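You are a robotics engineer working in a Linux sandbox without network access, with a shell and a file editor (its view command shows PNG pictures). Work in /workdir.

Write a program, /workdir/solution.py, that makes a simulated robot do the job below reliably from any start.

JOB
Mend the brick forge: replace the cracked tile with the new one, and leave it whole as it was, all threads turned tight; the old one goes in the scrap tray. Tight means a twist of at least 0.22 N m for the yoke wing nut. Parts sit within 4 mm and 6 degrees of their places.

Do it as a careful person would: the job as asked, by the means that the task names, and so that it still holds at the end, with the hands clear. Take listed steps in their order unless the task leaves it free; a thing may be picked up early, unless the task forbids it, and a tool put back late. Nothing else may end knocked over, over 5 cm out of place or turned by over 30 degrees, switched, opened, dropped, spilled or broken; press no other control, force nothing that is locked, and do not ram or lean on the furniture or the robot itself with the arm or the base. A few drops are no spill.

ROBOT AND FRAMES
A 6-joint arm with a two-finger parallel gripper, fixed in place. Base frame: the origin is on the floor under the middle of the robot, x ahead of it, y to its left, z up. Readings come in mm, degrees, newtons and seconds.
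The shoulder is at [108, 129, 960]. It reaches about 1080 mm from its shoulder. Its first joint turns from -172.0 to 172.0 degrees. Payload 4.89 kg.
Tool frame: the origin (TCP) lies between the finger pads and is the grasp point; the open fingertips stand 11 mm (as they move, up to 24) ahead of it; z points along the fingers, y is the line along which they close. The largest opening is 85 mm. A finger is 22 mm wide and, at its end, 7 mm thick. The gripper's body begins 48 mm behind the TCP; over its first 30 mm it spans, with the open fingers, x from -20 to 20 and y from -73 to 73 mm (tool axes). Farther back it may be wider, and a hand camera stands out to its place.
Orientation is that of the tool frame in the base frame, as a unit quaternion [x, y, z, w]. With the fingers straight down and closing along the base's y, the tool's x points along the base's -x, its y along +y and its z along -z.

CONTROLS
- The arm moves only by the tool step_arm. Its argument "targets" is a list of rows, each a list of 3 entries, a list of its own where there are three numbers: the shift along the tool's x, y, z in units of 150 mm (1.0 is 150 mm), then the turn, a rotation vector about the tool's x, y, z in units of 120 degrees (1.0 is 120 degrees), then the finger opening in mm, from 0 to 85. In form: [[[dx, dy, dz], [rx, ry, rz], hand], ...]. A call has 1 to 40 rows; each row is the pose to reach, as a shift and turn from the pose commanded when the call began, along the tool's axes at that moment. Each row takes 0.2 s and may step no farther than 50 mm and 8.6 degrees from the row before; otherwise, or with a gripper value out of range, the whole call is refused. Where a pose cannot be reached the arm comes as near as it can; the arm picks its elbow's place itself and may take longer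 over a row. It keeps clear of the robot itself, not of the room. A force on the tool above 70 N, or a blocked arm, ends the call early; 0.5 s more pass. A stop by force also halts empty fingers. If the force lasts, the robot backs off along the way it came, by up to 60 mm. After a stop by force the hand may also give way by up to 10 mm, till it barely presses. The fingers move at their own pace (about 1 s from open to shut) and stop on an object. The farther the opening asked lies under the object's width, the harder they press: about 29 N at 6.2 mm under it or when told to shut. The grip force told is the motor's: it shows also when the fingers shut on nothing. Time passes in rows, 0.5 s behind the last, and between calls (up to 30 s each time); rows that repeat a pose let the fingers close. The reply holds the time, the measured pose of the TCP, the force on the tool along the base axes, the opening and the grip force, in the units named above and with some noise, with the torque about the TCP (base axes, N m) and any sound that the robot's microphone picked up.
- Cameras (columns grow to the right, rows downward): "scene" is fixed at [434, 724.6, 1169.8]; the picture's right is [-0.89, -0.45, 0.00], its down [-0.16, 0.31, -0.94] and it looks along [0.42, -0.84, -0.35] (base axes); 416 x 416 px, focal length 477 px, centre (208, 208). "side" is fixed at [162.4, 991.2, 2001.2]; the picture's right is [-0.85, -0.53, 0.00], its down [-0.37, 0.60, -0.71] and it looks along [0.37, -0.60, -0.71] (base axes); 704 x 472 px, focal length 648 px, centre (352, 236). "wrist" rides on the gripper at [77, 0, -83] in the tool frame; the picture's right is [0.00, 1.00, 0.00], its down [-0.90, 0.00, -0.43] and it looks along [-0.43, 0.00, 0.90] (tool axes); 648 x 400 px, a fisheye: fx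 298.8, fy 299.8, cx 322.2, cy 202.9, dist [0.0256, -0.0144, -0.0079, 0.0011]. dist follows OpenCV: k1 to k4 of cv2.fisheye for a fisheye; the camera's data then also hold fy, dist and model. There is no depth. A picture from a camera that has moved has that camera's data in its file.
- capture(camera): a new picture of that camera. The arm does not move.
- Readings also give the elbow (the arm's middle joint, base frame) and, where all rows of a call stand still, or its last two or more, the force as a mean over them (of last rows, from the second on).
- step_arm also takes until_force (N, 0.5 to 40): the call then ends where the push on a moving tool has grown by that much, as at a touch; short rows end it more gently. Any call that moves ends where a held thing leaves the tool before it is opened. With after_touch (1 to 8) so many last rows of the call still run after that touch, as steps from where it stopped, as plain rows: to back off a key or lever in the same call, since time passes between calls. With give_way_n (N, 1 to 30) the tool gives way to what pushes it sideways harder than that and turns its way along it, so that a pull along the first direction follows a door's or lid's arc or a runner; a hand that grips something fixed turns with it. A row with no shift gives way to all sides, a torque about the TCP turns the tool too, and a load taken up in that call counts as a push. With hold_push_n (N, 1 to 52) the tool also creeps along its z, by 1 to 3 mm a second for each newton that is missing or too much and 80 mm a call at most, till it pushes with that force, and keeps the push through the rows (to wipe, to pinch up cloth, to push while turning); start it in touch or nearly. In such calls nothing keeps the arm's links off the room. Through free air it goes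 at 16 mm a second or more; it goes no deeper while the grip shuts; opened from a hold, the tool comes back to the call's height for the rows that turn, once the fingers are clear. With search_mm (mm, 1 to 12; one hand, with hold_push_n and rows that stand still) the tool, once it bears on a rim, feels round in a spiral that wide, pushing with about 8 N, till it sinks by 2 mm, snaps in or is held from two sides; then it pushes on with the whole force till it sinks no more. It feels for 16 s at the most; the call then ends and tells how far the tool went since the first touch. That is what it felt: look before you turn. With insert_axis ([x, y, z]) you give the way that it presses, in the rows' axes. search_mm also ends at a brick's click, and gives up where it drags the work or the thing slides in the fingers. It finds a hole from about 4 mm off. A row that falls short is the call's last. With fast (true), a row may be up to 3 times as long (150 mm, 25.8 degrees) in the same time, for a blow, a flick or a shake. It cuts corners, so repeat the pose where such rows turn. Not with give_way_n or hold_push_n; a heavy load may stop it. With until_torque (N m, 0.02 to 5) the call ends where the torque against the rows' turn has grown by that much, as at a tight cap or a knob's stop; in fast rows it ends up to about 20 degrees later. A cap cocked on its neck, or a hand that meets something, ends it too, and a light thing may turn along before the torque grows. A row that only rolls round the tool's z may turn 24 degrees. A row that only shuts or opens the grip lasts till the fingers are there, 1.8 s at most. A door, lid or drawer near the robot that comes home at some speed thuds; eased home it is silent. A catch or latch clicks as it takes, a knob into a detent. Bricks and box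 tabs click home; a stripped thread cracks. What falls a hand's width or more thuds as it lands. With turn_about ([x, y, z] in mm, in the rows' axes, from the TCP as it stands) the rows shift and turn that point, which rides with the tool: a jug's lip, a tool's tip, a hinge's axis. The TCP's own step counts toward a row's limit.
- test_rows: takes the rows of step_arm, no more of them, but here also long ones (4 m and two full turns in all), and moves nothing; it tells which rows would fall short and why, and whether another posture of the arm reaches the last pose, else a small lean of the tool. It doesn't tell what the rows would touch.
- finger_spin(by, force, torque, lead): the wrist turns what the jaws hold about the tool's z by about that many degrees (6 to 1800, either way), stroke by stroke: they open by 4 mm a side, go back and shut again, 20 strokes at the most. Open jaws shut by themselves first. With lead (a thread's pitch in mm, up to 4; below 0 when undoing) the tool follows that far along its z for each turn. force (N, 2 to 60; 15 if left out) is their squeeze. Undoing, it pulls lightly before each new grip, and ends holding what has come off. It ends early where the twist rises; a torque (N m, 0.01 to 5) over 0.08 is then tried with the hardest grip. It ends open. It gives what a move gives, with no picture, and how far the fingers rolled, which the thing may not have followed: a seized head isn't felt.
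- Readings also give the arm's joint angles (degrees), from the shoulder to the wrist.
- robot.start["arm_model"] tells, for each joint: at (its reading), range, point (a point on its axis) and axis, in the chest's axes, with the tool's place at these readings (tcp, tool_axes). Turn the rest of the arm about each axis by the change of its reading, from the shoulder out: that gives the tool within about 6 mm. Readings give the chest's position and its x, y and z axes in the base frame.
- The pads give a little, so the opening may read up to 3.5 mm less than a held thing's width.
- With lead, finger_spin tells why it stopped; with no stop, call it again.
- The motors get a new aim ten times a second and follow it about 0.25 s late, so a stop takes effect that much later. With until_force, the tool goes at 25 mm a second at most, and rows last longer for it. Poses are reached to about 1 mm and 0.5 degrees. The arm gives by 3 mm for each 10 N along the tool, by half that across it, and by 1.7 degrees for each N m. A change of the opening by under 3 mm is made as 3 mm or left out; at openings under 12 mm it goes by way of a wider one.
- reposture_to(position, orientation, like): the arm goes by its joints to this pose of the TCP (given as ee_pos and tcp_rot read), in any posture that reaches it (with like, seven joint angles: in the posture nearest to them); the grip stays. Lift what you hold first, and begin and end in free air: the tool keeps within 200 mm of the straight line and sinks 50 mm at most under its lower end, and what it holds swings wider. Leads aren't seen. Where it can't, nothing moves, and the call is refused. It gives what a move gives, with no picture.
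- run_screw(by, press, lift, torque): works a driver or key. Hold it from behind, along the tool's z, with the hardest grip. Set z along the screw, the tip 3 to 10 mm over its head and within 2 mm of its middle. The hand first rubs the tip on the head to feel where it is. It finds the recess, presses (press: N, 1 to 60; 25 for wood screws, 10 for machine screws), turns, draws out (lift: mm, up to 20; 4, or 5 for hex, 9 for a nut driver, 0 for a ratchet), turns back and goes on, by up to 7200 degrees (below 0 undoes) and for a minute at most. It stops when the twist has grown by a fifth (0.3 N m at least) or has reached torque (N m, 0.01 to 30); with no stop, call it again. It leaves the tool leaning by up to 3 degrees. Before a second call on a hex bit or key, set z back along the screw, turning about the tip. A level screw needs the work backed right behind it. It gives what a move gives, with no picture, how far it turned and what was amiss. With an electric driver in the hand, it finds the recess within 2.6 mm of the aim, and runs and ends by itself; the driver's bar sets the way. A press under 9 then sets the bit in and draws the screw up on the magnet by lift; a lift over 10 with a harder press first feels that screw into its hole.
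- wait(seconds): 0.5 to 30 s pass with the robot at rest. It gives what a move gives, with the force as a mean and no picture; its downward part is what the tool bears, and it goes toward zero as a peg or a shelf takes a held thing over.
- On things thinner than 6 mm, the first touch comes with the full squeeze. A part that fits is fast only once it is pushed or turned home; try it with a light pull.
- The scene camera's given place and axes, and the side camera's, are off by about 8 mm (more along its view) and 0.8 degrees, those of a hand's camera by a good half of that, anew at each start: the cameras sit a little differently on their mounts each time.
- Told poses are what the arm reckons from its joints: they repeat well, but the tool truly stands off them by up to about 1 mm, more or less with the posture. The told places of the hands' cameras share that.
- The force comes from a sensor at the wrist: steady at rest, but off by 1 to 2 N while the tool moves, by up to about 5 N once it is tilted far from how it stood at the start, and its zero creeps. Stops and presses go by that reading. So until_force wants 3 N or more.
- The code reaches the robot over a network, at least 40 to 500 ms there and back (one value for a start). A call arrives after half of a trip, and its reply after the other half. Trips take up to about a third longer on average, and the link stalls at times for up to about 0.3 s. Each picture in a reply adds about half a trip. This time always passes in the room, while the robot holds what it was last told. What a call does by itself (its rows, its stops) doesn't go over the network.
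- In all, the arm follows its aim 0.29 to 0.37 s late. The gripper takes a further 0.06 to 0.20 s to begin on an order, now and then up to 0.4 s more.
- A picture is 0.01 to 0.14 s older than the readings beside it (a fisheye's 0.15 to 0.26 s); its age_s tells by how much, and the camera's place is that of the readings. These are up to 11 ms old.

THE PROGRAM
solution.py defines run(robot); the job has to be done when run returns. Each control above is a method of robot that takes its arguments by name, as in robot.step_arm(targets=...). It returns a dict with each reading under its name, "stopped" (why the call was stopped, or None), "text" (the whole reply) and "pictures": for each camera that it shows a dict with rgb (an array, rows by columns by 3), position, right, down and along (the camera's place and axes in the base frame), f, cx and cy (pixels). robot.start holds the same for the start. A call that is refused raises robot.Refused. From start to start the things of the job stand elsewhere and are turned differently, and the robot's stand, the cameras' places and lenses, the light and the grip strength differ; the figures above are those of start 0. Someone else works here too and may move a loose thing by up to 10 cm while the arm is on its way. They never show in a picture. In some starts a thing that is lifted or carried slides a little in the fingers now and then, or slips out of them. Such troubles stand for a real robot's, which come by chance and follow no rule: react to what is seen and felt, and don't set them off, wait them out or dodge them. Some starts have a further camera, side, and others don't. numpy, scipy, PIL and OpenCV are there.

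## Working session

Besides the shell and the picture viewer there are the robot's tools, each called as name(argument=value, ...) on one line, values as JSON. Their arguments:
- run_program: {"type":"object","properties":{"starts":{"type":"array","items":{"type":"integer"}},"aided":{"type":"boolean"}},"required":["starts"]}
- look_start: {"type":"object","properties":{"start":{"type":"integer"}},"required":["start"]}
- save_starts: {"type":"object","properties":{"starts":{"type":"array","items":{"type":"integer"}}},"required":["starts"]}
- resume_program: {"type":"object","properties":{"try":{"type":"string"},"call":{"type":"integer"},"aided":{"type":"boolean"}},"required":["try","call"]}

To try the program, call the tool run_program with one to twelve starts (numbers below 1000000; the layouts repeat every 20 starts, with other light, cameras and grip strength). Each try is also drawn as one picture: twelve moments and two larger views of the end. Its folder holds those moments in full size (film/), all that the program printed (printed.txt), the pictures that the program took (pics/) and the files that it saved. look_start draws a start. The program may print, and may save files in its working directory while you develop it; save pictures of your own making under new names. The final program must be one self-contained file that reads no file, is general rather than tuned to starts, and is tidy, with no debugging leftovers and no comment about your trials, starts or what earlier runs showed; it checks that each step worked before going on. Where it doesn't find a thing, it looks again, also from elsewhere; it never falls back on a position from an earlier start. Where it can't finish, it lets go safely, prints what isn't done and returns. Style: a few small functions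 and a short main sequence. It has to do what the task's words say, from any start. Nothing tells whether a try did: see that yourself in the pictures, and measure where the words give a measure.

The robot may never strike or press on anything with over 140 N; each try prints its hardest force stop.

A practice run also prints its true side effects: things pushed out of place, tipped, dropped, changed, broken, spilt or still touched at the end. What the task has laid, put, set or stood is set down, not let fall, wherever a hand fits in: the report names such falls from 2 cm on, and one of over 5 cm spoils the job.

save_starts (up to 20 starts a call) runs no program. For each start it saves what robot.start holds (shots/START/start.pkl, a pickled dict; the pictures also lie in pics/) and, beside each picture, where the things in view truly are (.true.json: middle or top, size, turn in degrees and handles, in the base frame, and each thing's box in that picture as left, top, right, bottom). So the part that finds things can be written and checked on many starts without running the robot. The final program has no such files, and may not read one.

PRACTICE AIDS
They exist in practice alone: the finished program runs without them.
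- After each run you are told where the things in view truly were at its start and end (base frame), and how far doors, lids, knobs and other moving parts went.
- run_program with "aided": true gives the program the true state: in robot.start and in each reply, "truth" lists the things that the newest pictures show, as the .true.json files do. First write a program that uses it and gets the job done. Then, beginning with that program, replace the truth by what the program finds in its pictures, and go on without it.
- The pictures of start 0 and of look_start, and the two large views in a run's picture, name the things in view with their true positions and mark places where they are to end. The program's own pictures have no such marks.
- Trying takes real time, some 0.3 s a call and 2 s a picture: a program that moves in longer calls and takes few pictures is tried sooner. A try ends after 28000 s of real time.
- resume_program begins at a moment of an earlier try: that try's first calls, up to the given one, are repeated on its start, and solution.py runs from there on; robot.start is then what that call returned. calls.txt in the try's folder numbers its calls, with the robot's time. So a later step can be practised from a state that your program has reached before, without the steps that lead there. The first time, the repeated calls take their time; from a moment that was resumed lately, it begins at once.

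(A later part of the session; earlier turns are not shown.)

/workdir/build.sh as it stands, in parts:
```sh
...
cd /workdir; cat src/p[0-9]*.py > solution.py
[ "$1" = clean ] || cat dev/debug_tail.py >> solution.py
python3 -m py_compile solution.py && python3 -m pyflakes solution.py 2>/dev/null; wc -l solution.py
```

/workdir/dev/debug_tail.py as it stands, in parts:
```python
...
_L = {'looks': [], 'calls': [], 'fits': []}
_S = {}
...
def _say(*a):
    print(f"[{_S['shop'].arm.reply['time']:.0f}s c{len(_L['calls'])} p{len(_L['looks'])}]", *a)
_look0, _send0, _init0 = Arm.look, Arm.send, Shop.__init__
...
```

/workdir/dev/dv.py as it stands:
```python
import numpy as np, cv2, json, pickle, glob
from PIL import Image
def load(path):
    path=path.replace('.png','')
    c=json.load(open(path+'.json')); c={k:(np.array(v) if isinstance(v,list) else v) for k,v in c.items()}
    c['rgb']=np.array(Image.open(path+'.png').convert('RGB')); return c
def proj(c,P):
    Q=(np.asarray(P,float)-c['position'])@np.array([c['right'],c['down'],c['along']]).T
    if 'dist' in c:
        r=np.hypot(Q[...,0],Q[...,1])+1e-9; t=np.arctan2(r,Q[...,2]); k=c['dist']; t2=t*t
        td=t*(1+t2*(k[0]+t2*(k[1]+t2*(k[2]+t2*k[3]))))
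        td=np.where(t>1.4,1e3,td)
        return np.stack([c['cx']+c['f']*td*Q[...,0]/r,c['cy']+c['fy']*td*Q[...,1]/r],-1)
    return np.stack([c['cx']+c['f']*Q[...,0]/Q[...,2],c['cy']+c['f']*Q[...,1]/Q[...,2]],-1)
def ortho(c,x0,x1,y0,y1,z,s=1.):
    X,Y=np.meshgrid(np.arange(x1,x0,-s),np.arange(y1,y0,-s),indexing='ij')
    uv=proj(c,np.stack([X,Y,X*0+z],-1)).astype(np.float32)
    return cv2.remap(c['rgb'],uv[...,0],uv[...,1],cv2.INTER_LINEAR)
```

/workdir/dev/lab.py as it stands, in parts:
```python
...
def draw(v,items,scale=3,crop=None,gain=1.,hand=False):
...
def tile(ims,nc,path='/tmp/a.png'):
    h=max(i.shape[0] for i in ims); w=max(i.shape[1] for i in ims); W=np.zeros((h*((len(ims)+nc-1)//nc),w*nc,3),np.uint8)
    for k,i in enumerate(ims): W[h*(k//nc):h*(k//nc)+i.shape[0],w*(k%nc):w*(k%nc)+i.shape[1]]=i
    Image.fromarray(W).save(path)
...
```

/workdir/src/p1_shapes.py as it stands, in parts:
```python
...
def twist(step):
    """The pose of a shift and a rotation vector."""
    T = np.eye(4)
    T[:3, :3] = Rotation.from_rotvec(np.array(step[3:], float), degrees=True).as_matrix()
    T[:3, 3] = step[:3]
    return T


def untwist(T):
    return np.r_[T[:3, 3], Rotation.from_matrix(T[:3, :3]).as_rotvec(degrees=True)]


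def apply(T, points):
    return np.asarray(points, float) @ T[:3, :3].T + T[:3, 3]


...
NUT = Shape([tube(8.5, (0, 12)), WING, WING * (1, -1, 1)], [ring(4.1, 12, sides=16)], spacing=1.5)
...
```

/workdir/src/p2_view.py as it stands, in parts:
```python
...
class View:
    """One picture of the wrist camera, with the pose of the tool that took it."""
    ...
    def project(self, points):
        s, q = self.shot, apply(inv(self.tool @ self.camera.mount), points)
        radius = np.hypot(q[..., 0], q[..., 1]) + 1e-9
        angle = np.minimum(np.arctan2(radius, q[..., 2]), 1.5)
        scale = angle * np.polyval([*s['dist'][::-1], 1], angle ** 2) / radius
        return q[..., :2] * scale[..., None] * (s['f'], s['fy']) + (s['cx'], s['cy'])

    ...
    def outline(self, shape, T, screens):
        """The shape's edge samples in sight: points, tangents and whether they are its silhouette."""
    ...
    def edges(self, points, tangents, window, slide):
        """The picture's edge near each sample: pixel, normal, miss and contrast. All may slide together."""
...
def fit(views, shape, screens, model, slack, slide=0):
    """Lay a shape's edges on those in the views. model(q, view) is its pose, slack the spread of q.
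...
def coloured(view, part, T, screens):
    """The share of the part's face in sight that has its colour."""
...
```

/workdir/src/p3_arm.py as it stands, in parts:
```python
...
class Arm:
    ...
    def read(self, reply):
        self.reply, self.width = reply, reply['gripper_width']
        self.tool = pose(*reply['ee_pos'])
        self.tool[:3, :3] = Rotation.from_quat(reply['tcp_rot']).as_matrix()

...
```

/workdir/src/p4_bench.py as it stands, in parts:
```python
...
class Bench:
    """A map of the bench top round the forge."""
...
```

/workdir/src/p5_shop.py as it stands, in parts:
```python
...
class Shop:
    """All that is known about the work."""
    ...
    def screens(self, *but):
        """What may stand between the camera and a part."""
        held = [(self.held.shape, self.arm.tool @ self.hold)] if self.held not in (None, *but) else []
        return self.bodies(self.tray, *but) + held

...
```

run_program(starts=[0,4,7], aided=true)

```text
start 0: the program ran to its end; ended at 520 s after 232 calls; force stops 0; side effects: none; picture: runs/013_start0/film.png
truly, at the start (base frame, mm): brick forge frame middle [807.0, 39.0, 818.0], turned -67.0 degrees; new tile middle [720.0, 271.0, 750.0], turned -66.0 degrees; stepped wall brick middle [838.0, 10.0, 806.0], turned -67.0 degrees; stepped wall brick middle [807.0, 82.0, 806.0], turned 113.0 degrees; roof brick middle [823.0, 46.0, 876.0], turned -67.0 degrees; clamp yoke middle [823.0, 46.0, 879.0], turned -67.0 degrees; gas burner tube middle [823.0, 46.0, 935.0], turned -67.0 degrees; yoke wing nut middle [791.0, 120.0, 886.0], turned -67.0 degrees; yoke wing nut middle [854.0, -28.0, 886.0], turned -67.0 degrees; cracked tile middle [823.0, 46.0, 776.0], turned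 -67.0 degrees; scrap tray top [810.0, -185.0, 744.0], turned -90.0 degrees
truly, at the end (base frame, mm): brick forge frame middle [807.0, 39.0, 818.0], turned -67.0 degrees; new tile middle [720.0, 271.0, 750.0], turned -66.0 degrees; stepped wall brick middle [838.0, 10.0, 806.0], turned -67.0 degrees; stepped wall brick middle [807.0, 82.0, 806.0], turned 113.0 degrees; roof brick middle [823.0, 46.0, 876.0], turned -67.0 degrees; clamp yoke middle [743.0, 281.0, 769.0], turned 24.0 degrees; gas burner tube middle [655.0, 69.0, 821.0], turned -64.0 degrees; yoke wing nut middle [735.0, -82.0, 751.0], turned 75.0 degrees; yoke wing nut middle [817.0, 358.0, 751.0], turned 1.0 degrees; cracked tile middle [823.0, 46.0, 776.0], turned -67.0 degrees; scrap tray top [810.0, -185.0, 744.0], turned -90.0 degrees
 -4.8  0.5]
[253s c105 p18]   lower -3.3 off[-0.2 -0.2 -3.3  0. ] F[-0.1  0.3  1.2]
[258s c109 p19] see right wing nut nut:0.51 nut:0.81 nut:0.50 nut:0.57 moved[-0.  -4.4  0.   0.3]
[263s c111 p20] see left wing nut nut:0.94 frame:0.91 moved[0.8 0.9 0.  0.4] seat[0.6 0.5 0.  0.4] frame[-0.1 -0.4  0.   0.1]
[393s c166 p20] unscrewed, w 16.6
[398s c169 p21] hover left wing nut 0.87 hold[ 1.8  0.5 -3.2  0.4 -2.4  0. ]
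[409s c174 p21]   lower 3.6 off[-0.1  0.1  3.6  0. ] F[-0.1  0.5  0.4]
[414s c178 p22] see left wing nut nut:0.85 moved[0.1 1.1 0.  0.4]
[420s c180 p23] see yoke yoke:0.84 yoke:0.84 yoke:0.84 yoke:0.59 frame:0.97 moved[0.3 0.1 0.  0.3] seat[0.2 0.2 0.  0.1] frame[-0.1  0.1  0.   0.2]
[436s c187 p24] hover yoke 0.89 hold[-0.5  0.2 -1.6  0.3  0.3 -0. ]
[440s c189 p25] see scrap tray tray:0.90 moved[-0.1  0.2  0.2  0. ]
[445s c191 p26] see new tile NO tile:0.00 moved[-0.  0.  0. -0.]
[448s c193 p27] see new tile NO tile:0.00 tile:0.01 tile:0.01 moved[-0.  0.  0. -0.]
[452s c195 p28] see new tile tile:1.00 moved[ 0.1 -0.1 -0.  -0.1]
[454s c197 p29] see new tile NO tile:0.00 moved[ 0.  0.  0. -0.]
[458s c199 p30] see new tile tile:0.99 moved[-0.5  0.3  0.1  0. ]
[461s c201 p31] see new tile NO tile:0.00 moved[ 0.  0.  0. -0.]
[464s c203 p32] see new tile tile:1.00 moved[ 0.8 -0.2  0.   0. ]
[467s c205 p33] see new tile NO tile:0.00 moved[ 0. -0. -0. -0.]
Stopped: the new tile was not found. Not done: park the yoke, park the roof, park the back brick, park the right wall, park the left wall, scrap the cracked tile, install the new tile, install the left wall, install the right wall, install the back brick, install the roof, install the yoke, install the left wing nut, install the right wing nut, install the burner
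[473s c207 p34] hover yoke 0.90 hold[-0.5  0.4  2.8  0.8  0.3  0. ]
[477s c209 p35] see scrap tray tray:0.94 moved[-0.1 -0.   0.2  0.1]
[482s c211 p36] see new tile NO tile:0.00 moved[ 0. -0. -0. -0.]
[485s c213 p37] see new tile NO tile:0.00 tile:0.01 tile:0.01 moved[ 0. -0. -0. -0.]
[488s c215 p38] see new tile tile:1.00 moved[-1.1 -0.2  0.1 -0. ]
[491s c217 p39] see new tile NO tile:0.00 moved[ 0.  0.  0. -0.]
[494s c219 p40] see new tile tile:0.98 moved[-0.2  0.3 -0.  -0.1]
[497s c221 p41] see new tile NO tile:0.00 moved[-0. -0.  0. -0.]
[500s c223 p42] see new tile tile:1.00 moved[ 1.2 -0.2  0.   0. ]
[503s c225 p43] see new tile NO tile:0.00 moved[ 0. -0.  0.  0.]
[513s c229 p43]   lower 21.8 off[ 0.1  1.  21.8 -0. ] F[ 0.6  0.3 -2.1]

start 4: the program ran to its end; ended at 582 s after 238 calls; force stops 0; side effects: none; picture: runs/013_start4/film.png
truly, at the start (base frame, mm): brick forge frame middle [798.0, 31.0, 818.0], turned -90.0 degrees; new tile middle [876.0, 285.0, 750.0], turned -22.0 degrees; stepped wall brick middle [815.0, -8.0, 806.0], turned -90.0 degrees; stepped wall brick middle [815.0, 70.0, 806.0], turned 90.0 degrees; roof brick middle [815.0, 31.0, 876.0], turned -90.0 degrees; clamp yoke middle [815.0, 31.0, 879.0], turned -90.0 degrees; gas burner tube middle [815.0, 31.0, 935.0], turned -90.0 degrees; yoke wing nut middle [816.0, 111.0, 886.0], turned -90.0 degrees; yoke wing nut middle [815.0, -49.0, 886.0], turned -90.0 degrees; cracked tile middle [815.0, 31.0, 776.0], turned -90.0 degrees; scrap tray top [760.0, -185.0, 744.0], turned -90.0 degrees; coarse slip stone middle [615.0, 505.0, 746.0], turned 0.0 degrees; brass wire brush middle [674.0, 415.0, 746.0], turned -180.0 degrees
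truly, at the end (base frame, mm): brick forge frame middle [798.0, 31.0, 818.0], turned -90.0 degrees; new tile middle [876.0, 285.0, 750.0], turned -22.0 degrees; stepped wall brick middle [815.0, -8.0, 806.0], turned -90.0 degrees; stepped wall brick middle [815.0, 70.0, 806.0], turned 90.0 degrees; roof brick middle [815.0, 31.0, 876.0], turned -90.0 degrees; clamp yoke middle [886.0, 308.0, 769.0], turned 68.0 degrees; gas burner tube middle [785.0, 383.0, 821.0], turned -113.0 degrees; yoke wing nut middle [599.0, 223.0, 751.0], turned -30.0 degrees; yoke wing nut middle [596.0, 170.0, 751.0], turned -30.0 degrees; cracked tile middle [815.0, 31.0, 776.0], turned -90.0 degrees; scrap tray top [760.0, -185.0, 744.0], turned -90.0 degrees; scrap tray middle [760.0, -185.0, 755.0], turned -90.0 degrees
] unscrewed, w 16.6
[429s c169 p21] hover left wing nut 0.91 hold[ 0.8 -0.1 -1.5  1.2 -0.5  3. ]
[434s c171 p22] see scrap tray tray:0.96 moved[-0.  -0.1  0.   0.1]
[439s c173 p23] see new tile tile:1.00 moved[-0.1 -0.5  0.  -0.1]
[444s c175 p24] see right wing nut nut:0.70 nut:0.70 nut:0.34 nut:0.34 nut:0.69 nut:0.34 nut:0.34 moved[ 0.1  0.2 -0.   0.8]
[450s c177 p25] see burner burner:0.83 burner:0.81 burner:0.25 burner:0.27 burner:0.81 burner:0.26 burner:0.25 moved[ 0.2  0.  -0.  -4.6]
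[455s c179 p26] hover left wing nut 0.67 hold[ 1.3  0.  -1.1  1.7 -2.6  3.8]
[467s c184 p26]   lower 2.4 off[ 0.2 -0.6  2.4 -0. ] F[-0.4  0.6 -0.1]
[472s c188 p27] see left wing nut nut:0.74 nut:0.74 nut:0.36 moved[ 0.1  0.6 -0.  -0.1]
[477s c190 p28] see yoke yoke:0.88 frame:0.89 moved[ 0.7  0.8 -0.1  0.3] seat[ 0.7  0.1 -0.1  0.1] frame[-0.  -0.7  0.   0.2]
[493s c197 p29] hover yoke 0.93 hold[-0.3 -0.4  0.1  0.3  0.1 -0. ]
[498s c199 p30] see scrap tray tray:0.77 moved[-0.  -0.1  0.1 -0.1]
[503s c201 p31] see new tile NO tile:0.00 moved[ 0.  0.  0. -0.]
[507s c203 p32] see new tile NO tile:0.00 tile:0.01 tile:0.01 moved[ 0.  0.  0. -0.]
[510s c205 p33] see new tile NO tile:0.00 moved[ 0.  0.  0. -0.]
[514s c207 p34] see new tile tile:0.97 moved[-0.2  0.9  0.   0.4]
[517s c209 p35] see new tile NO tile:0.00 moved[0. 0. 0. 0.]
[520s c211 p36] see new tile tile:0.94 moved[ 0.5 -0.2 -0.1 -0.3]
[523s c213 p37] see new tile NO tile:0.00 moved[0. 0. 0. 0.]
Stopped: the new tile was not found. Not done: park the yoke, park the roof, park the back brick, park the right wall, park the left wall, scrap the cracked tile, install the new tile, install the left wall, install the right wall, install the back brick, install the roof, install the yoke, install the left wing nut, install the right wing nut, install the burner
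[530s c215 p38] hover yoke 0.95 hold[-0.3 -0.4  0.2  0.1  0.1 -0. ]
[535s c217 p39] see scrap tray tray:0.83 moved[ 0.   0.4 -0.1 -0. ]
[541s c219 p40] see new tile NO tile:0.00 moved[0. 0. 0. 0.]
[544s c221 p41] see new tile NO tile:0.00 tile:0.01 tile:0.01 moved[0. 0. 0. 0.]
[548s c223 p42] see new tile NO tile:0.00 moved[0. 0. 0. 0.]
[551s c225 p43] see new tile tile:0.97 moved[-0.   0.1  0.   0.3]
[554s c227 p44] see new tile NO tile:0.00 moved[ 0.  0. -0. -0.]
[558s c229 p45] see new tile tile:0.94 moved[ 0.1 -0.1 -0.1 -0.3]
[561s c231 p46] see new tile NO tile:0.00 moved[ 0.  0.  0. -0.]
[574s c235 p46]   lower 20.6 off[ 0.4 -0.  20.6  0. ] F[-0.1 -0.1 -3.1]

start 7: the program ran to its end; ended at 604 s after 245 calls; force stops 0; side effects: none; picture: runs/013_start7/film.png
truly, at the start (base frame, mm): brick forge frame middle [720.0, 1.0, 818.0], turned -101.0 degrees; new tile middle [697.0, 280.0, 750.0], turned -56.0 degrees; stepped wall brick middle [730.0, -41.0, 806.0], turned -101.0 degrees; stepped wall brick middle [745.0, 36.0, 806.0], turned 79.0 degrees; roof brick middle [738.0, -2.0, 876.0], turned -101.0 degrees; clamp yoke middle [738.0, -2.0, 879.0], turned -101.0 degrees; gas burner tube middle [737.0, -2.0, 935.0], turned -101.0 degrees; yoke wing nut middle [753.0, 76.0, 886.0], turned -101.0 degrees; yoke wing nut middle [723.0, -81.0, 886.0], turned -101.0 degrees; cracked tile middle [738.0, -2.0, 776.0], turned -101.0 degrees; scrap tray top [660.0, -185.0, 744.0], turned -90.0 degrees; brass wire brush middle [574.0, 415.0, 746.0], turned -180.0 degrees; fine bench stone middle [560.0, 505.0, 761.0], turned -90.0 degrees; coarse slip stone middle [515.0, 505.0, 746.0], turned 0.0 degrees; polishing paste pot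 middle [705.0, 415.0, 764.0], turned -90.0 degrees; honing oil bottle middle [790.0, 415.0, 790.0], turned -90.0 degrees
truly, at the end (base frame, mm): brick forge frame middle [720.0, 1.0, 818.0], turned -101.0 degrees; new tile middle [697.0, 280.0, 750.0], turned -56.0 degrees; stepped wall brick middle [730.0, -41.0, 806.0], turned -101.0 degrees; stepped wall brick middle [745.0, 36.0, 806.0], turned 79.0 degrees; roof brick middle [737.0, -2.0, 876.0], turned -101.0 degrees; clamp yoke middle [717.0, 294.0, 769.0], turned 34.0 degrees; gas burner tube middle [515.0, -98.0, 821.0], turned -117.0 degrees; yoke wing nut middle [577.0, -42.0, 751.0], turned -179.0 degrees; yoke wing nut middle [522.0, 214.0, 751.0], turned -22.0 degrees; cracked tile middle [737.0, -2.0, 776.0], turned -101.0 degrees; scrap tray top [660.0, -185.0, 744.0], turned -90.0 degrees; scrap tray middle [660.0, -185.0, 755.0], turned -90.0 degrees
crap tray tray:1.00 moved[ 0.  -0.2  0.   0.1]
[456s c176 p26] see new tile tile:1.00 moved[-0.   0.4  0.2  0. ]
[460s c178 p27] see right wing nut nut:0.61 nut:0.61 nut:0.35 nut:0.41 nut:0.61 nut:0.34 nut:0.41 moved[ 0.   0.1 -0.   0.3]
[465s c180 p28] see burner burner:0.74 burner:0.80 burner:0.65 burner:0.65 burner:0.81 burner:0.63 burner:0.63 moved[-0.2 -0.2  0.  15.1]
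[471s c182 p29] hover left wing nut 0.74 hold[ 1.1 -0.3 -2.   1.5 -1.7 -6.3]
[482s c187 p29]   lower 1.9 off[0.3 0.7 1.9 0.1] F[ 0.3 -0.1 -0.2]
[488s c191 p30] see left wing nut nut:0.70 nut:0.69 nut:0.69 moved[-1.1  0.1 -0.   0.6]
[494s c193 p31] see yoke yoke:0.82 yoke:0.83 yoke:0.84 yoke:0.54 frame:0.78 moved[ 1.4  0.2 -0.1  0.1] seat[ 0.4 -0.1 -0.1 -0.1] frame[-1.  -0.3  0.   0.2]
[513s c200 p32] hover yoke 0.86 hold[-0.  -0.9  0.4 -1.2  0.1 -0.2]
[518s c202 p33] see scrap tray tray:0.85 moved[-0.  -0.1  0.3 -0.1]
[523s c204 p34] see new tile NO tile:0.00 moved[0. 0. 0. 0.]
[527s c206 p35] see new tile NO tile:0.00 moved[0. 0. 0. 0.]
[530s c208 p36] see new tile tile:1.00 moved[-0.3  0.2 -0.   0.1]
[533s c210 p37] see new tile NO tile:0.00 moved[0. 0. 0. 0.]
[537s c212 p38] see new tile tile:0.98 moved[ 0.9  0.2  0.  -0.2]
[540s c214 p39] see new tile NO tile:0.00 moved[0. 0. 0. 0.]
[544s c216 p40] see new tile tile:1.00 moved[-0.2 -0.5  0.  -0.1]
[547s c218 p41] see new tile NO tile:0.00 moved[ 0. -0.  0.  0.]
Stopped: the new tile was not found. Not done: park the yoke, park the roof, park the back brick, park the right wall, park the left wall, scrap the cracked tile, install the new tile, install the left wall, install the right wall, install the back brick, install the roof, install the yoke, install the left wing nut, install the right wing nut, install the burner
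[550s c220 p42] hover yoke 0.88 hold[-0.1 -1.   0.4 -1.3  0.2 -0.2]
[556s c222 p43] see scrap tray tray:0.76 moved[0.  0.  0.1 0.1]
[561s c224 p44] see new tile NO tile:0.00 moved[ 0. -0.  0.  0.]
[565s c226 p45] see new tile NO tile:0.00 moved[ 0. -0.  0.  0.]
[568s c228 p46] see new tile tile:1.00 moved[-0.6 -0.  -0.   0.3]
[571s c230 p47] see new tile NO tile:0.00 moved[-0.  0.  0. -0.]
[575s c232 p48] see new tile tile:0.93 moved[ 0.5  0.4 -0.   0. ]
[578s c234 p49] see new tile NO tile:0.00 moved[-0.  0.  0. -0.]
[582s c236 p50] see new tile tile:0.94 moved[ 0.7 -0.8  0.  -0.3]
[585s c238 p51] see new tile NO tile:0.00 moved[ 0.  0. -0. -0.]
[596s c242 p51]   lower 20.2 off[-0.2  0.4 20.2  0. ] F[-0.8 -0.1 -2.9]
```

```bash
cd /workdir; python3 - <<'EOF'
s=open('dev/debug_tail.py').read()
s=s.replace('''    print(f"[{_S['shop'].arm.reply['time']:.0f}s c{len(_L['calls'])} p{len(_L['looks'])}]", *a)''','''    with open('trace.txt', 'a') as f: _print0(f"[{_S['shop'].arm.reply['time']:.0f}s c{len(_L['calls'])} p{len(_L['looks'])}]", *a, file=f)
_print0 = print
def print(*a):
    _say('>>', *a); _print0(*[str(x)[:300] if 'Trace' not in str(x) else x for x in a])''')
open('dev/debug_tail.py','w').write(s)
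EOF
cat >> dev/lab.py <<'EOF'
class Run:
    def __init__(self,name):
        self.dir=glob.glob(f'/workdir/runs/{name}')[0]; self.L=pickle.load(open(self.dir+'/log.pkl','rb'))
        self.s=int(self.dir.split('start')[-1]); self.fs=sorted(glob.glob(self.dir+'/pics/*wrist.png'))
        self.fs=self.fs[len(self.fs)-len(self.L['looks']):]
    def at(self,p,after=False):
        """shop and view at picture p (1-based); after: state at the next look"""
        l=self.L['looks'][p-1]; st=self.L['looks'][min(p,len(self.fs)-1)] if after else l
        class R: pass
        r=R(); shot=load(self.fs[p-1]); r.start=dict(pictures={'wrist':shot},ee_pos=l['tool'][:3,3],tcp_rot=Rotation.from_matrix(l['tool'][:3,:3]).as_quat(),gripper_width=l['width'])
        shop=Shop(r); last=self.L['looks'][-1]; shop.arm.camera.mount=last['mount']; shop.arm.camera.tint=last['tint']
        for q in shop.parts:
            q.pose,q.seated,q.spot,q.seat=st['poses'][q.name]
            if q.name==l['held']: shop.held=q
        shop.hold=st['hold']
        if self.L['bench']: shop.bench=Bench.__new__(Bench); shop.bench.__dict__.update(self.L['bench'])
        shop.P={q.name:q for q in shop.parts}
        return shop,View(shop.arm.camera,shot,l['tool'],l['width'])
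EOF
cat > dev/show.py <<'EOF'
# show.py RUN pics... [-s scale] [-n cols] [-c x0,y0,x1,y1] [-r raw]
from lab import *
import argparse
a=argparse.ArgumentParser(); a.add_argument('run'); a.add_argument('pics',nargs='+'); a.add_argument('-s',type=float,default=1.5); a.add_argument('-n',type=int,default=2); a.add_argument('-c',default='100,0,548,400'); a.add_argument('-r',action='store_true'); a.add_argument('-g',type=float,default=1.2); a.add_argument('-b',action='store_true'); a=a.parse_args()
ims=[]; runs={}
for p in a.pics:
    name,p=(p.split(':') if ':' in p else (a.run,p)); r=runs.setdefault(name,None) or Run(name); runs[name]=r
    shop,v=r.at(int(p),not a.b)
    ims.append(draw(v,[] if a.r else shop.screens(),a.s,tuple(map(int,a.c.split(','))),a.g))
tile(ims,a.n)
EOF
cd dev; grep -v "^\[.*see new tile NO" ../runs/013_start0/printed.txt | head -30; python3 show.py 013_start0 8 9 12 17 18 24 -n 3
```

```text
[26s c12 p6] survey forge [822.9  46.2 738.7] 23.2 mount [ 80.1  -0.3 -85. ] tile [718.9 271.5] tray [ 810.2 -185.6]
[40s c14 p7] see burner burner:0.80 burner:0.29 burner:0.29 burner:0.32 burner:0.80 burner:0.82 burner:0.79 frame:0.93 moved[ -0.2   0.1   0.  -25.8] seat[ -0.2   0.6   0.  -25.8] frame[ 0.1 -0.4  0.  -0. ]
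[56s c21 p8] hover burner 0.45 hold[ 0.   0.  -0.2  0.  -0.3  0. ]
[60s c23 p9] see scrap tray tray:0.94 moved[ 0.6 -0.2  0.1  0.1]
[66s c25 p10] see new tile tile:1.00 moved[ 0.9 -0.1  0.1 -0. ]
[70s c27 p11] hover burner 0.41 hold[ 0.   0.  -0.2  0.  -0.3  0. ]
[78s c30 p11]   lower 0.5 off[ 0.6 -0.4  0.5 -0.1] F[ 0.3 -0.2 -1.9]
[83s c34 p12] see burner burner:0.67 burner:0.67 burner:0.69 burner:0.69 moved[ 0.  -0.1 -0.  27.9]
[88s c36 p13] see right wing nut nut:0.90 frame:0.94 moved[ 0.5  0.   0.  -0.5] seat[ 0.8  0.6  0.  -0.3] frame[ 0.6  0.6  0.  -0.2]
[219s c91 p13] unscrewed, w 16.6
[226s c94 p14] hover right wing nut 0.70 hold[-2.4  0.1  3.  -0.1 -4.1 -0.3]
[231s c96 p15] see scrap tray tray:0.89 moved[ 0.   0.   0.2 -0.1]
[236s c98 p16] see new tile tile:0.98 moved[-0.  -0.3  0.2  0.1]
[239s c100 p17] see burner burner:0.84 burner:0.73 burner:0.72 burner:0.72 burner:0.72 moved[-0.1  0.1 -0.  -0.7]
[245s c102 p18] hover right wing nut 0.68 hold[-3.3 -0.1  4.3 -0.8 -4.8  0.5]
[253s c105 p18]   lower -3.3 off[-0.2 -0.2 -3.3  0. ] F[-0.1  0.3  1.2]
[258s c109 p19] see right wing nut nut:0.51 nut:0.81 nut:0.50 nut:0.57 moved[-0.  -4.4  0.   0.3]
[263s c111 p20] see left wing nut nut:0.94 frame:0.91 moved[0.8 0.9 0.  0.4] seat[0.6 0.5 0.  0.4] frame[-0.1 -0.4  0.   0.1]
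[393s c166 p20] unscrewed, w 16.6
[398s c169 p21] hover left wing nut 0.87 hold[ 1.8  0.5 -3.2  0.4 -2.4  0. ]
[409s c174 p21]   lower 3.6 off[-0.1  0.1  3.6  0. ] F[-0.1  0.5  0.4]
[414s c178 p22] see left wing nut nut:0.85 moved[0.1 1.1 0.  0.4]
[420s c180 p23] see yoke yoke:0.84 yoke:0.84 yoke:0.84 yoke:0.59 frame:0.97 moved[0.3 0.1 0.  0.3] seat[0.2 0.2 0.  0.1] frame[-0.1  0.1  0.   0.2]
[436s c187 p24] hover yoke 0.89 hold[-0.5  0.2 -1.6  0.3  0.3 -0. ]
[440s c189 p25] see scrap tray tray:0.90 moved[-0.1  0.2  0.2  0. ]
[452s c195 p28] see new tile tile:1.00 moved[ 0.1 -0.1 -0.  -0.1]
[458s c199 p30] see new tile tile:0.99 moved[-0.5  0.3  0.1  0. ]
[464s c203 p32] see new tile tile:1.00 moved[ 0.8 -0.2  0.   0. ]
Stopped: the new tile was not found. Not done: park the yoke, park the roof, park the back brick, park the right wall, park the left wall, scrap the cracked tile, install the new tile, install the left wall, install the right wall, install the back brick, install the roof, install the yoke, install the left wing nut, install the right wing nut, install the burner
[473s c207 p34] hover yoke 0.90 hold[-0.5  0.4  2.8  0.8  0.3  0. ]
```

View /tmp/a.png

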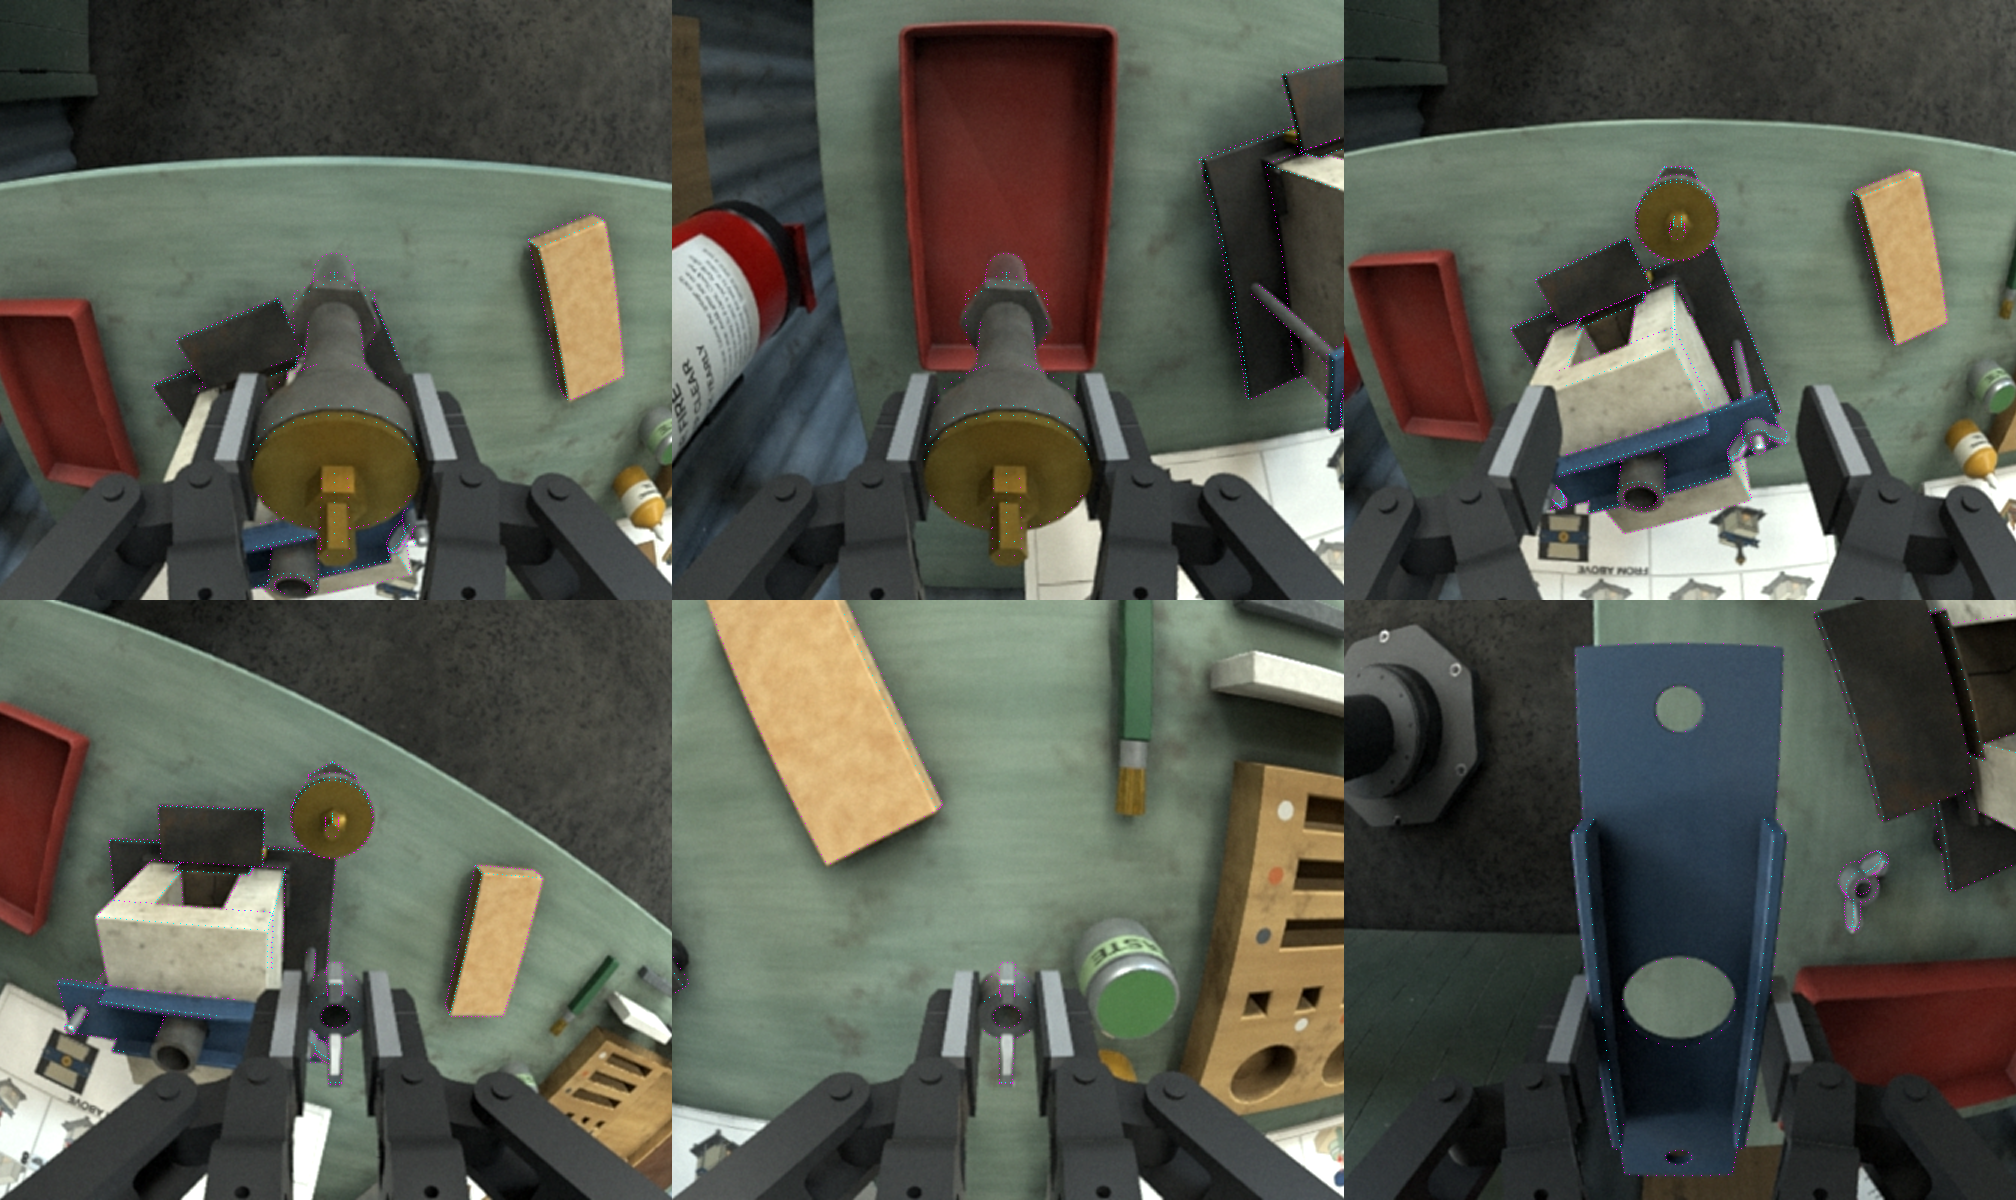

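```bash
cd /workdir/dev; cat > t13.py <<'EOF'
from lab import *
ims=[];ims2=[]
for name in ['013_start0','013_start4','013_start7']:
    r=Run(name); seen=set()
    for p,l in enumerate(r.L['looks'],1):
        if l['held'] and l['held'] not in seen and l['held']!='yoke':
            seen.add(l['held']); shop,v=r.at(p); part=shop.held; out=[]
            for slack in ([.5,.3,.5,.3,.3,.5],[1,.5,4,1,1,1],[4,.5,4,.5,.3,1],[4,.5,4,1,4,1]):
                q,s=fit([v],part.shape,shop.screens(part),lambda q,_:v.tool@twist(q)@shop.hold,np.array(slack),12)
                out.append(f"{s:.2f}{q.round(1)}")
                if slack[0]==.5: T=v.tool@twist(q)@shop.hold
            print(name,p,part.name[:5],untwist(shop.hold@part.grip)[[0,2]],*out)
            if part.name=='burner': ims.append(draw(v,[(part.shape,T)],3.5,(250,150,400,390),1.5))
            else: ims2.append(draw(v,[(part.shape,T)],6,(285,220,365,340),1.5))
tile(ims+ims2[::2],6)
EOF
python3 t13.py
```

```text
013_start0 8 burne [ 0.01 -0.16] 0.43[-0.5  0.  -0.6 -0.2  0.1 -0.1] 0.40[-0.5  0.  -0.7 -0.3 -0.  -0.4] 0.44[-0.6  0.  -0.6 -0.2  0.1 -0.3] 0.42[-0.7  0.  -0.6 -0.3 -0.1 -0.4]
013_start0 14 right [0.31 0.27] 0.67[-0.9  0.1 -0.7 -0.1 -0.1  0. ] 0.69[-0.3 -0.1 -1.1 -0.6 -1.1  0.3] 0.67[-1.   0.2 -0.5 -0.1 -0.  -0.2] 0.70[-1.8  0.1  1.5 -0.1 -3.6 -0.2]
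013_start0 21 left  [-0.09  0.44] 0.86[-0.7  0.4 -1.   0.  -0.1  0.2] 0.92[ 1.   0.5 -3.1  0.3 -0.8 -0. ] 0.85[ 1.4  0.4 -3.9  0.  -0.1  0. ] 0.86[ 1.8  0.4 -3.5  0.2 -2.3 -0. ]
013_start4 8 burne [ 0.63 -0.54] 0.55[-0.5 -0.2 -0.2  0.1  0.1 -0. ] 0.55[-0.6 -0.3 -0.1  0.1  0.1 -0. ] 0.54[-0.6 -0.3 -0.   0.   0.1 -0. ] 0.55[-0.6 -0.3 -0.   0.1  0.2  0. ]
013_start4 14 right [-0.25  0.12] 0.64[ 0.1 -0.7 -0.2  0.1 -0.  -0.2] 0.64[ 0.4 -0.7 -0.6 -0.1 -0.3 -0.2] 0.60[ 0.7 -0.7 -1.  -0.  -0.  -0.1] 0.60[ 0.7 -0.7 -0.8 -0.1 -0.8 -0.2]
013_start4 21 left  [0.04 0.18] 0.77[ 0.1 -0.6 -0.6  0.  -0.1  1.6] 0.86[ 0.7 -0.4 -1.8  0.5  0.1  2.3] 0.84[ 1.  -0.4 -2.1  0.2  0.   2.3] 0.83[ 1.  -0.3 -2.3  0.6  0.3  2.3]
013_start7 8 burne [ 0.56 -0.1 ] 0.53[-0.7 -0.1 -0.4 -0.   0.   0. ] 0.56[-0.7 -0.2 -0.4 -0.1  0.1  0.2] 0.55[-0.7 -0.2 -0.3 -0.1  0.1  0.2] 0.55[-0.8 -0.2 -0.3 -0.1  0.1  0.2]
013_start7 14 right [ 0.7  -0.07] 0.23[-1.3 -3.5 -1.3  0.7 -0.  -0.6] 0.27[ 0.2 -3.5 -6.3  3.   0.5 -0.1] 0.21[-1.7 -4.1 -3.9  1.1  0.   0.7] 0.26[-0.1 -3.4 -6.3  2.9  5.2 -0. ]
013_start7 24 left  [ 0.83 -0.6 ] 0.35[ 1.  -2.3  0.6  0.5  0.   0.3] 0.36[ 0.6 -2.4  1.8  0.9  1.   0.2] 0.33[ 1.  -2.5  1.   0.3  0.1  0.4] 0.34[ 3.1 -2.2 -1.8  1.6  4.1  0.5]
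```

View /tmp/a.png

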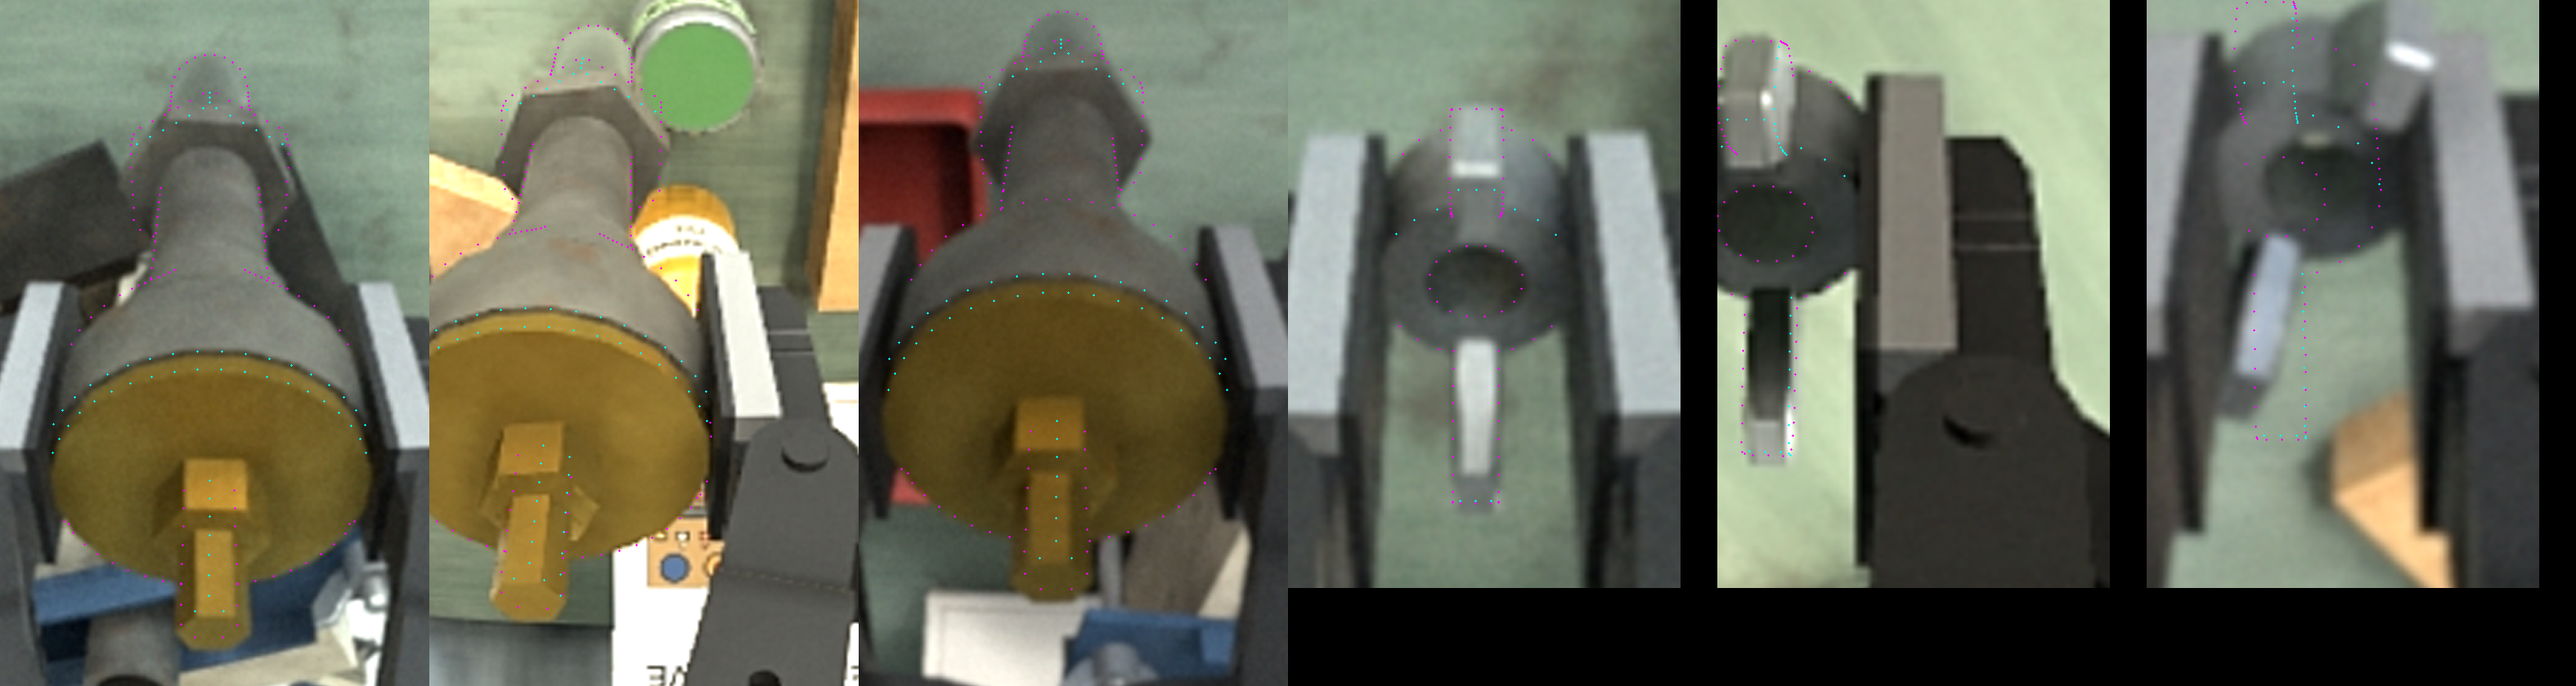

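```bash
cd /workdir/dev; cat > t14.py <<'EOF'
from lab import *
ims=[]
for name in ['013_start0','013_start4','013_start7']:
    r=Run(name); best={}
    for p,n,g,T,s in r.L['fits']:
        if 'nut' in n and s>best.get(p,(0,))[0]: best[p]=(s,n,T)
    for p,(s,n,T) in best.items():
        shop,v=r.at(p); part=shop.P[n]; sc=shop.screens(part)
        pts,tg,sil=v.outline(NUT,T,sc); _,_,miss,con=v.edges(apply(T,pts),tg@T[:3,:3].T,1,0)
        print(name,p,n,round(s,2),'col',round(coloured(v,part,T,sc),2),'near',np.mean(abs(miss[sil])<1).round(2),'con',np.percentile(con[sil],[10,25,50]))
        c=v.project(apply(T,(0,0,12))); ims.append(draw(v,[(NUT,T)],4,(c[0]-36,c[1]-40,c[0]+36,c[1]+40),1.4))
tile(ims,6)
EOF
python3 t14.py
```

```text
013_start0 13 right wing nut 0.9 col 0.91 near 0.92 con [1.62 2.2  2.92]
013_start0 19 right wing nut 0.81 col 0.75 near 0.86 con [0.48 0.62 1.48]
013_start0 20 left wing nut 0.94 col 0.92 near 0.96 con [1.23 2.02 2.73]
013_start0 22 left wing nut 0.85 col 0.72 near 0.88 con [0.69 0.93 2.28]
013_start4 13 right wing nut 0.89 col 0.93 near 0.89 con [1.86 2.3  3.07]
013_start4 19 right wing nut 0.7 col 0.81 near 0.91 con [0.28 0.58 1.93]
013_start4 20 left wing nut 0.9 col 0.93 near 0.9 con [2.05 2.59 3.43]
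013_start4 24 right wing nut 0.7 col 0.72 near 0.9 con [0.3  0.52 2.08]
013_start4 27 left wing nut 0.74 col 0.77 near 0.91 con [0.39 0.88 2.42]
013_start7 13 right wing nut 0.78 col 0.89 near 0.78 con [1.3  1.52 2.11]
013_start7 19 right wing nut 0.6 col 0.83 near 0.79 con [0.27 0.6  1.85]
013_start7 20 right wing nut 0.53 col 0.75 near 0.54 con [0.34 0.59 1.52]
013_start7 21 right wing nut 0.76 col 0.9 near 0.81 con [0.55 0.85 1.19]
013_start7 22 right wing nut 0.62 col 0.83 near 0.75 con [0.27 0.41 1.51]
013_start7 23 left wing nut 0.84 col 0.95 near 0.85 con [1.32 1.72 2.27]
013_start7 27 right wing nut 0.61 col 0.82 near 0.82 con [0.23 0.36 1.53]
013_start7 30 left wing nut 0.7 col 0.81 near 0.83 con [0.3  0.72 1.42]
```

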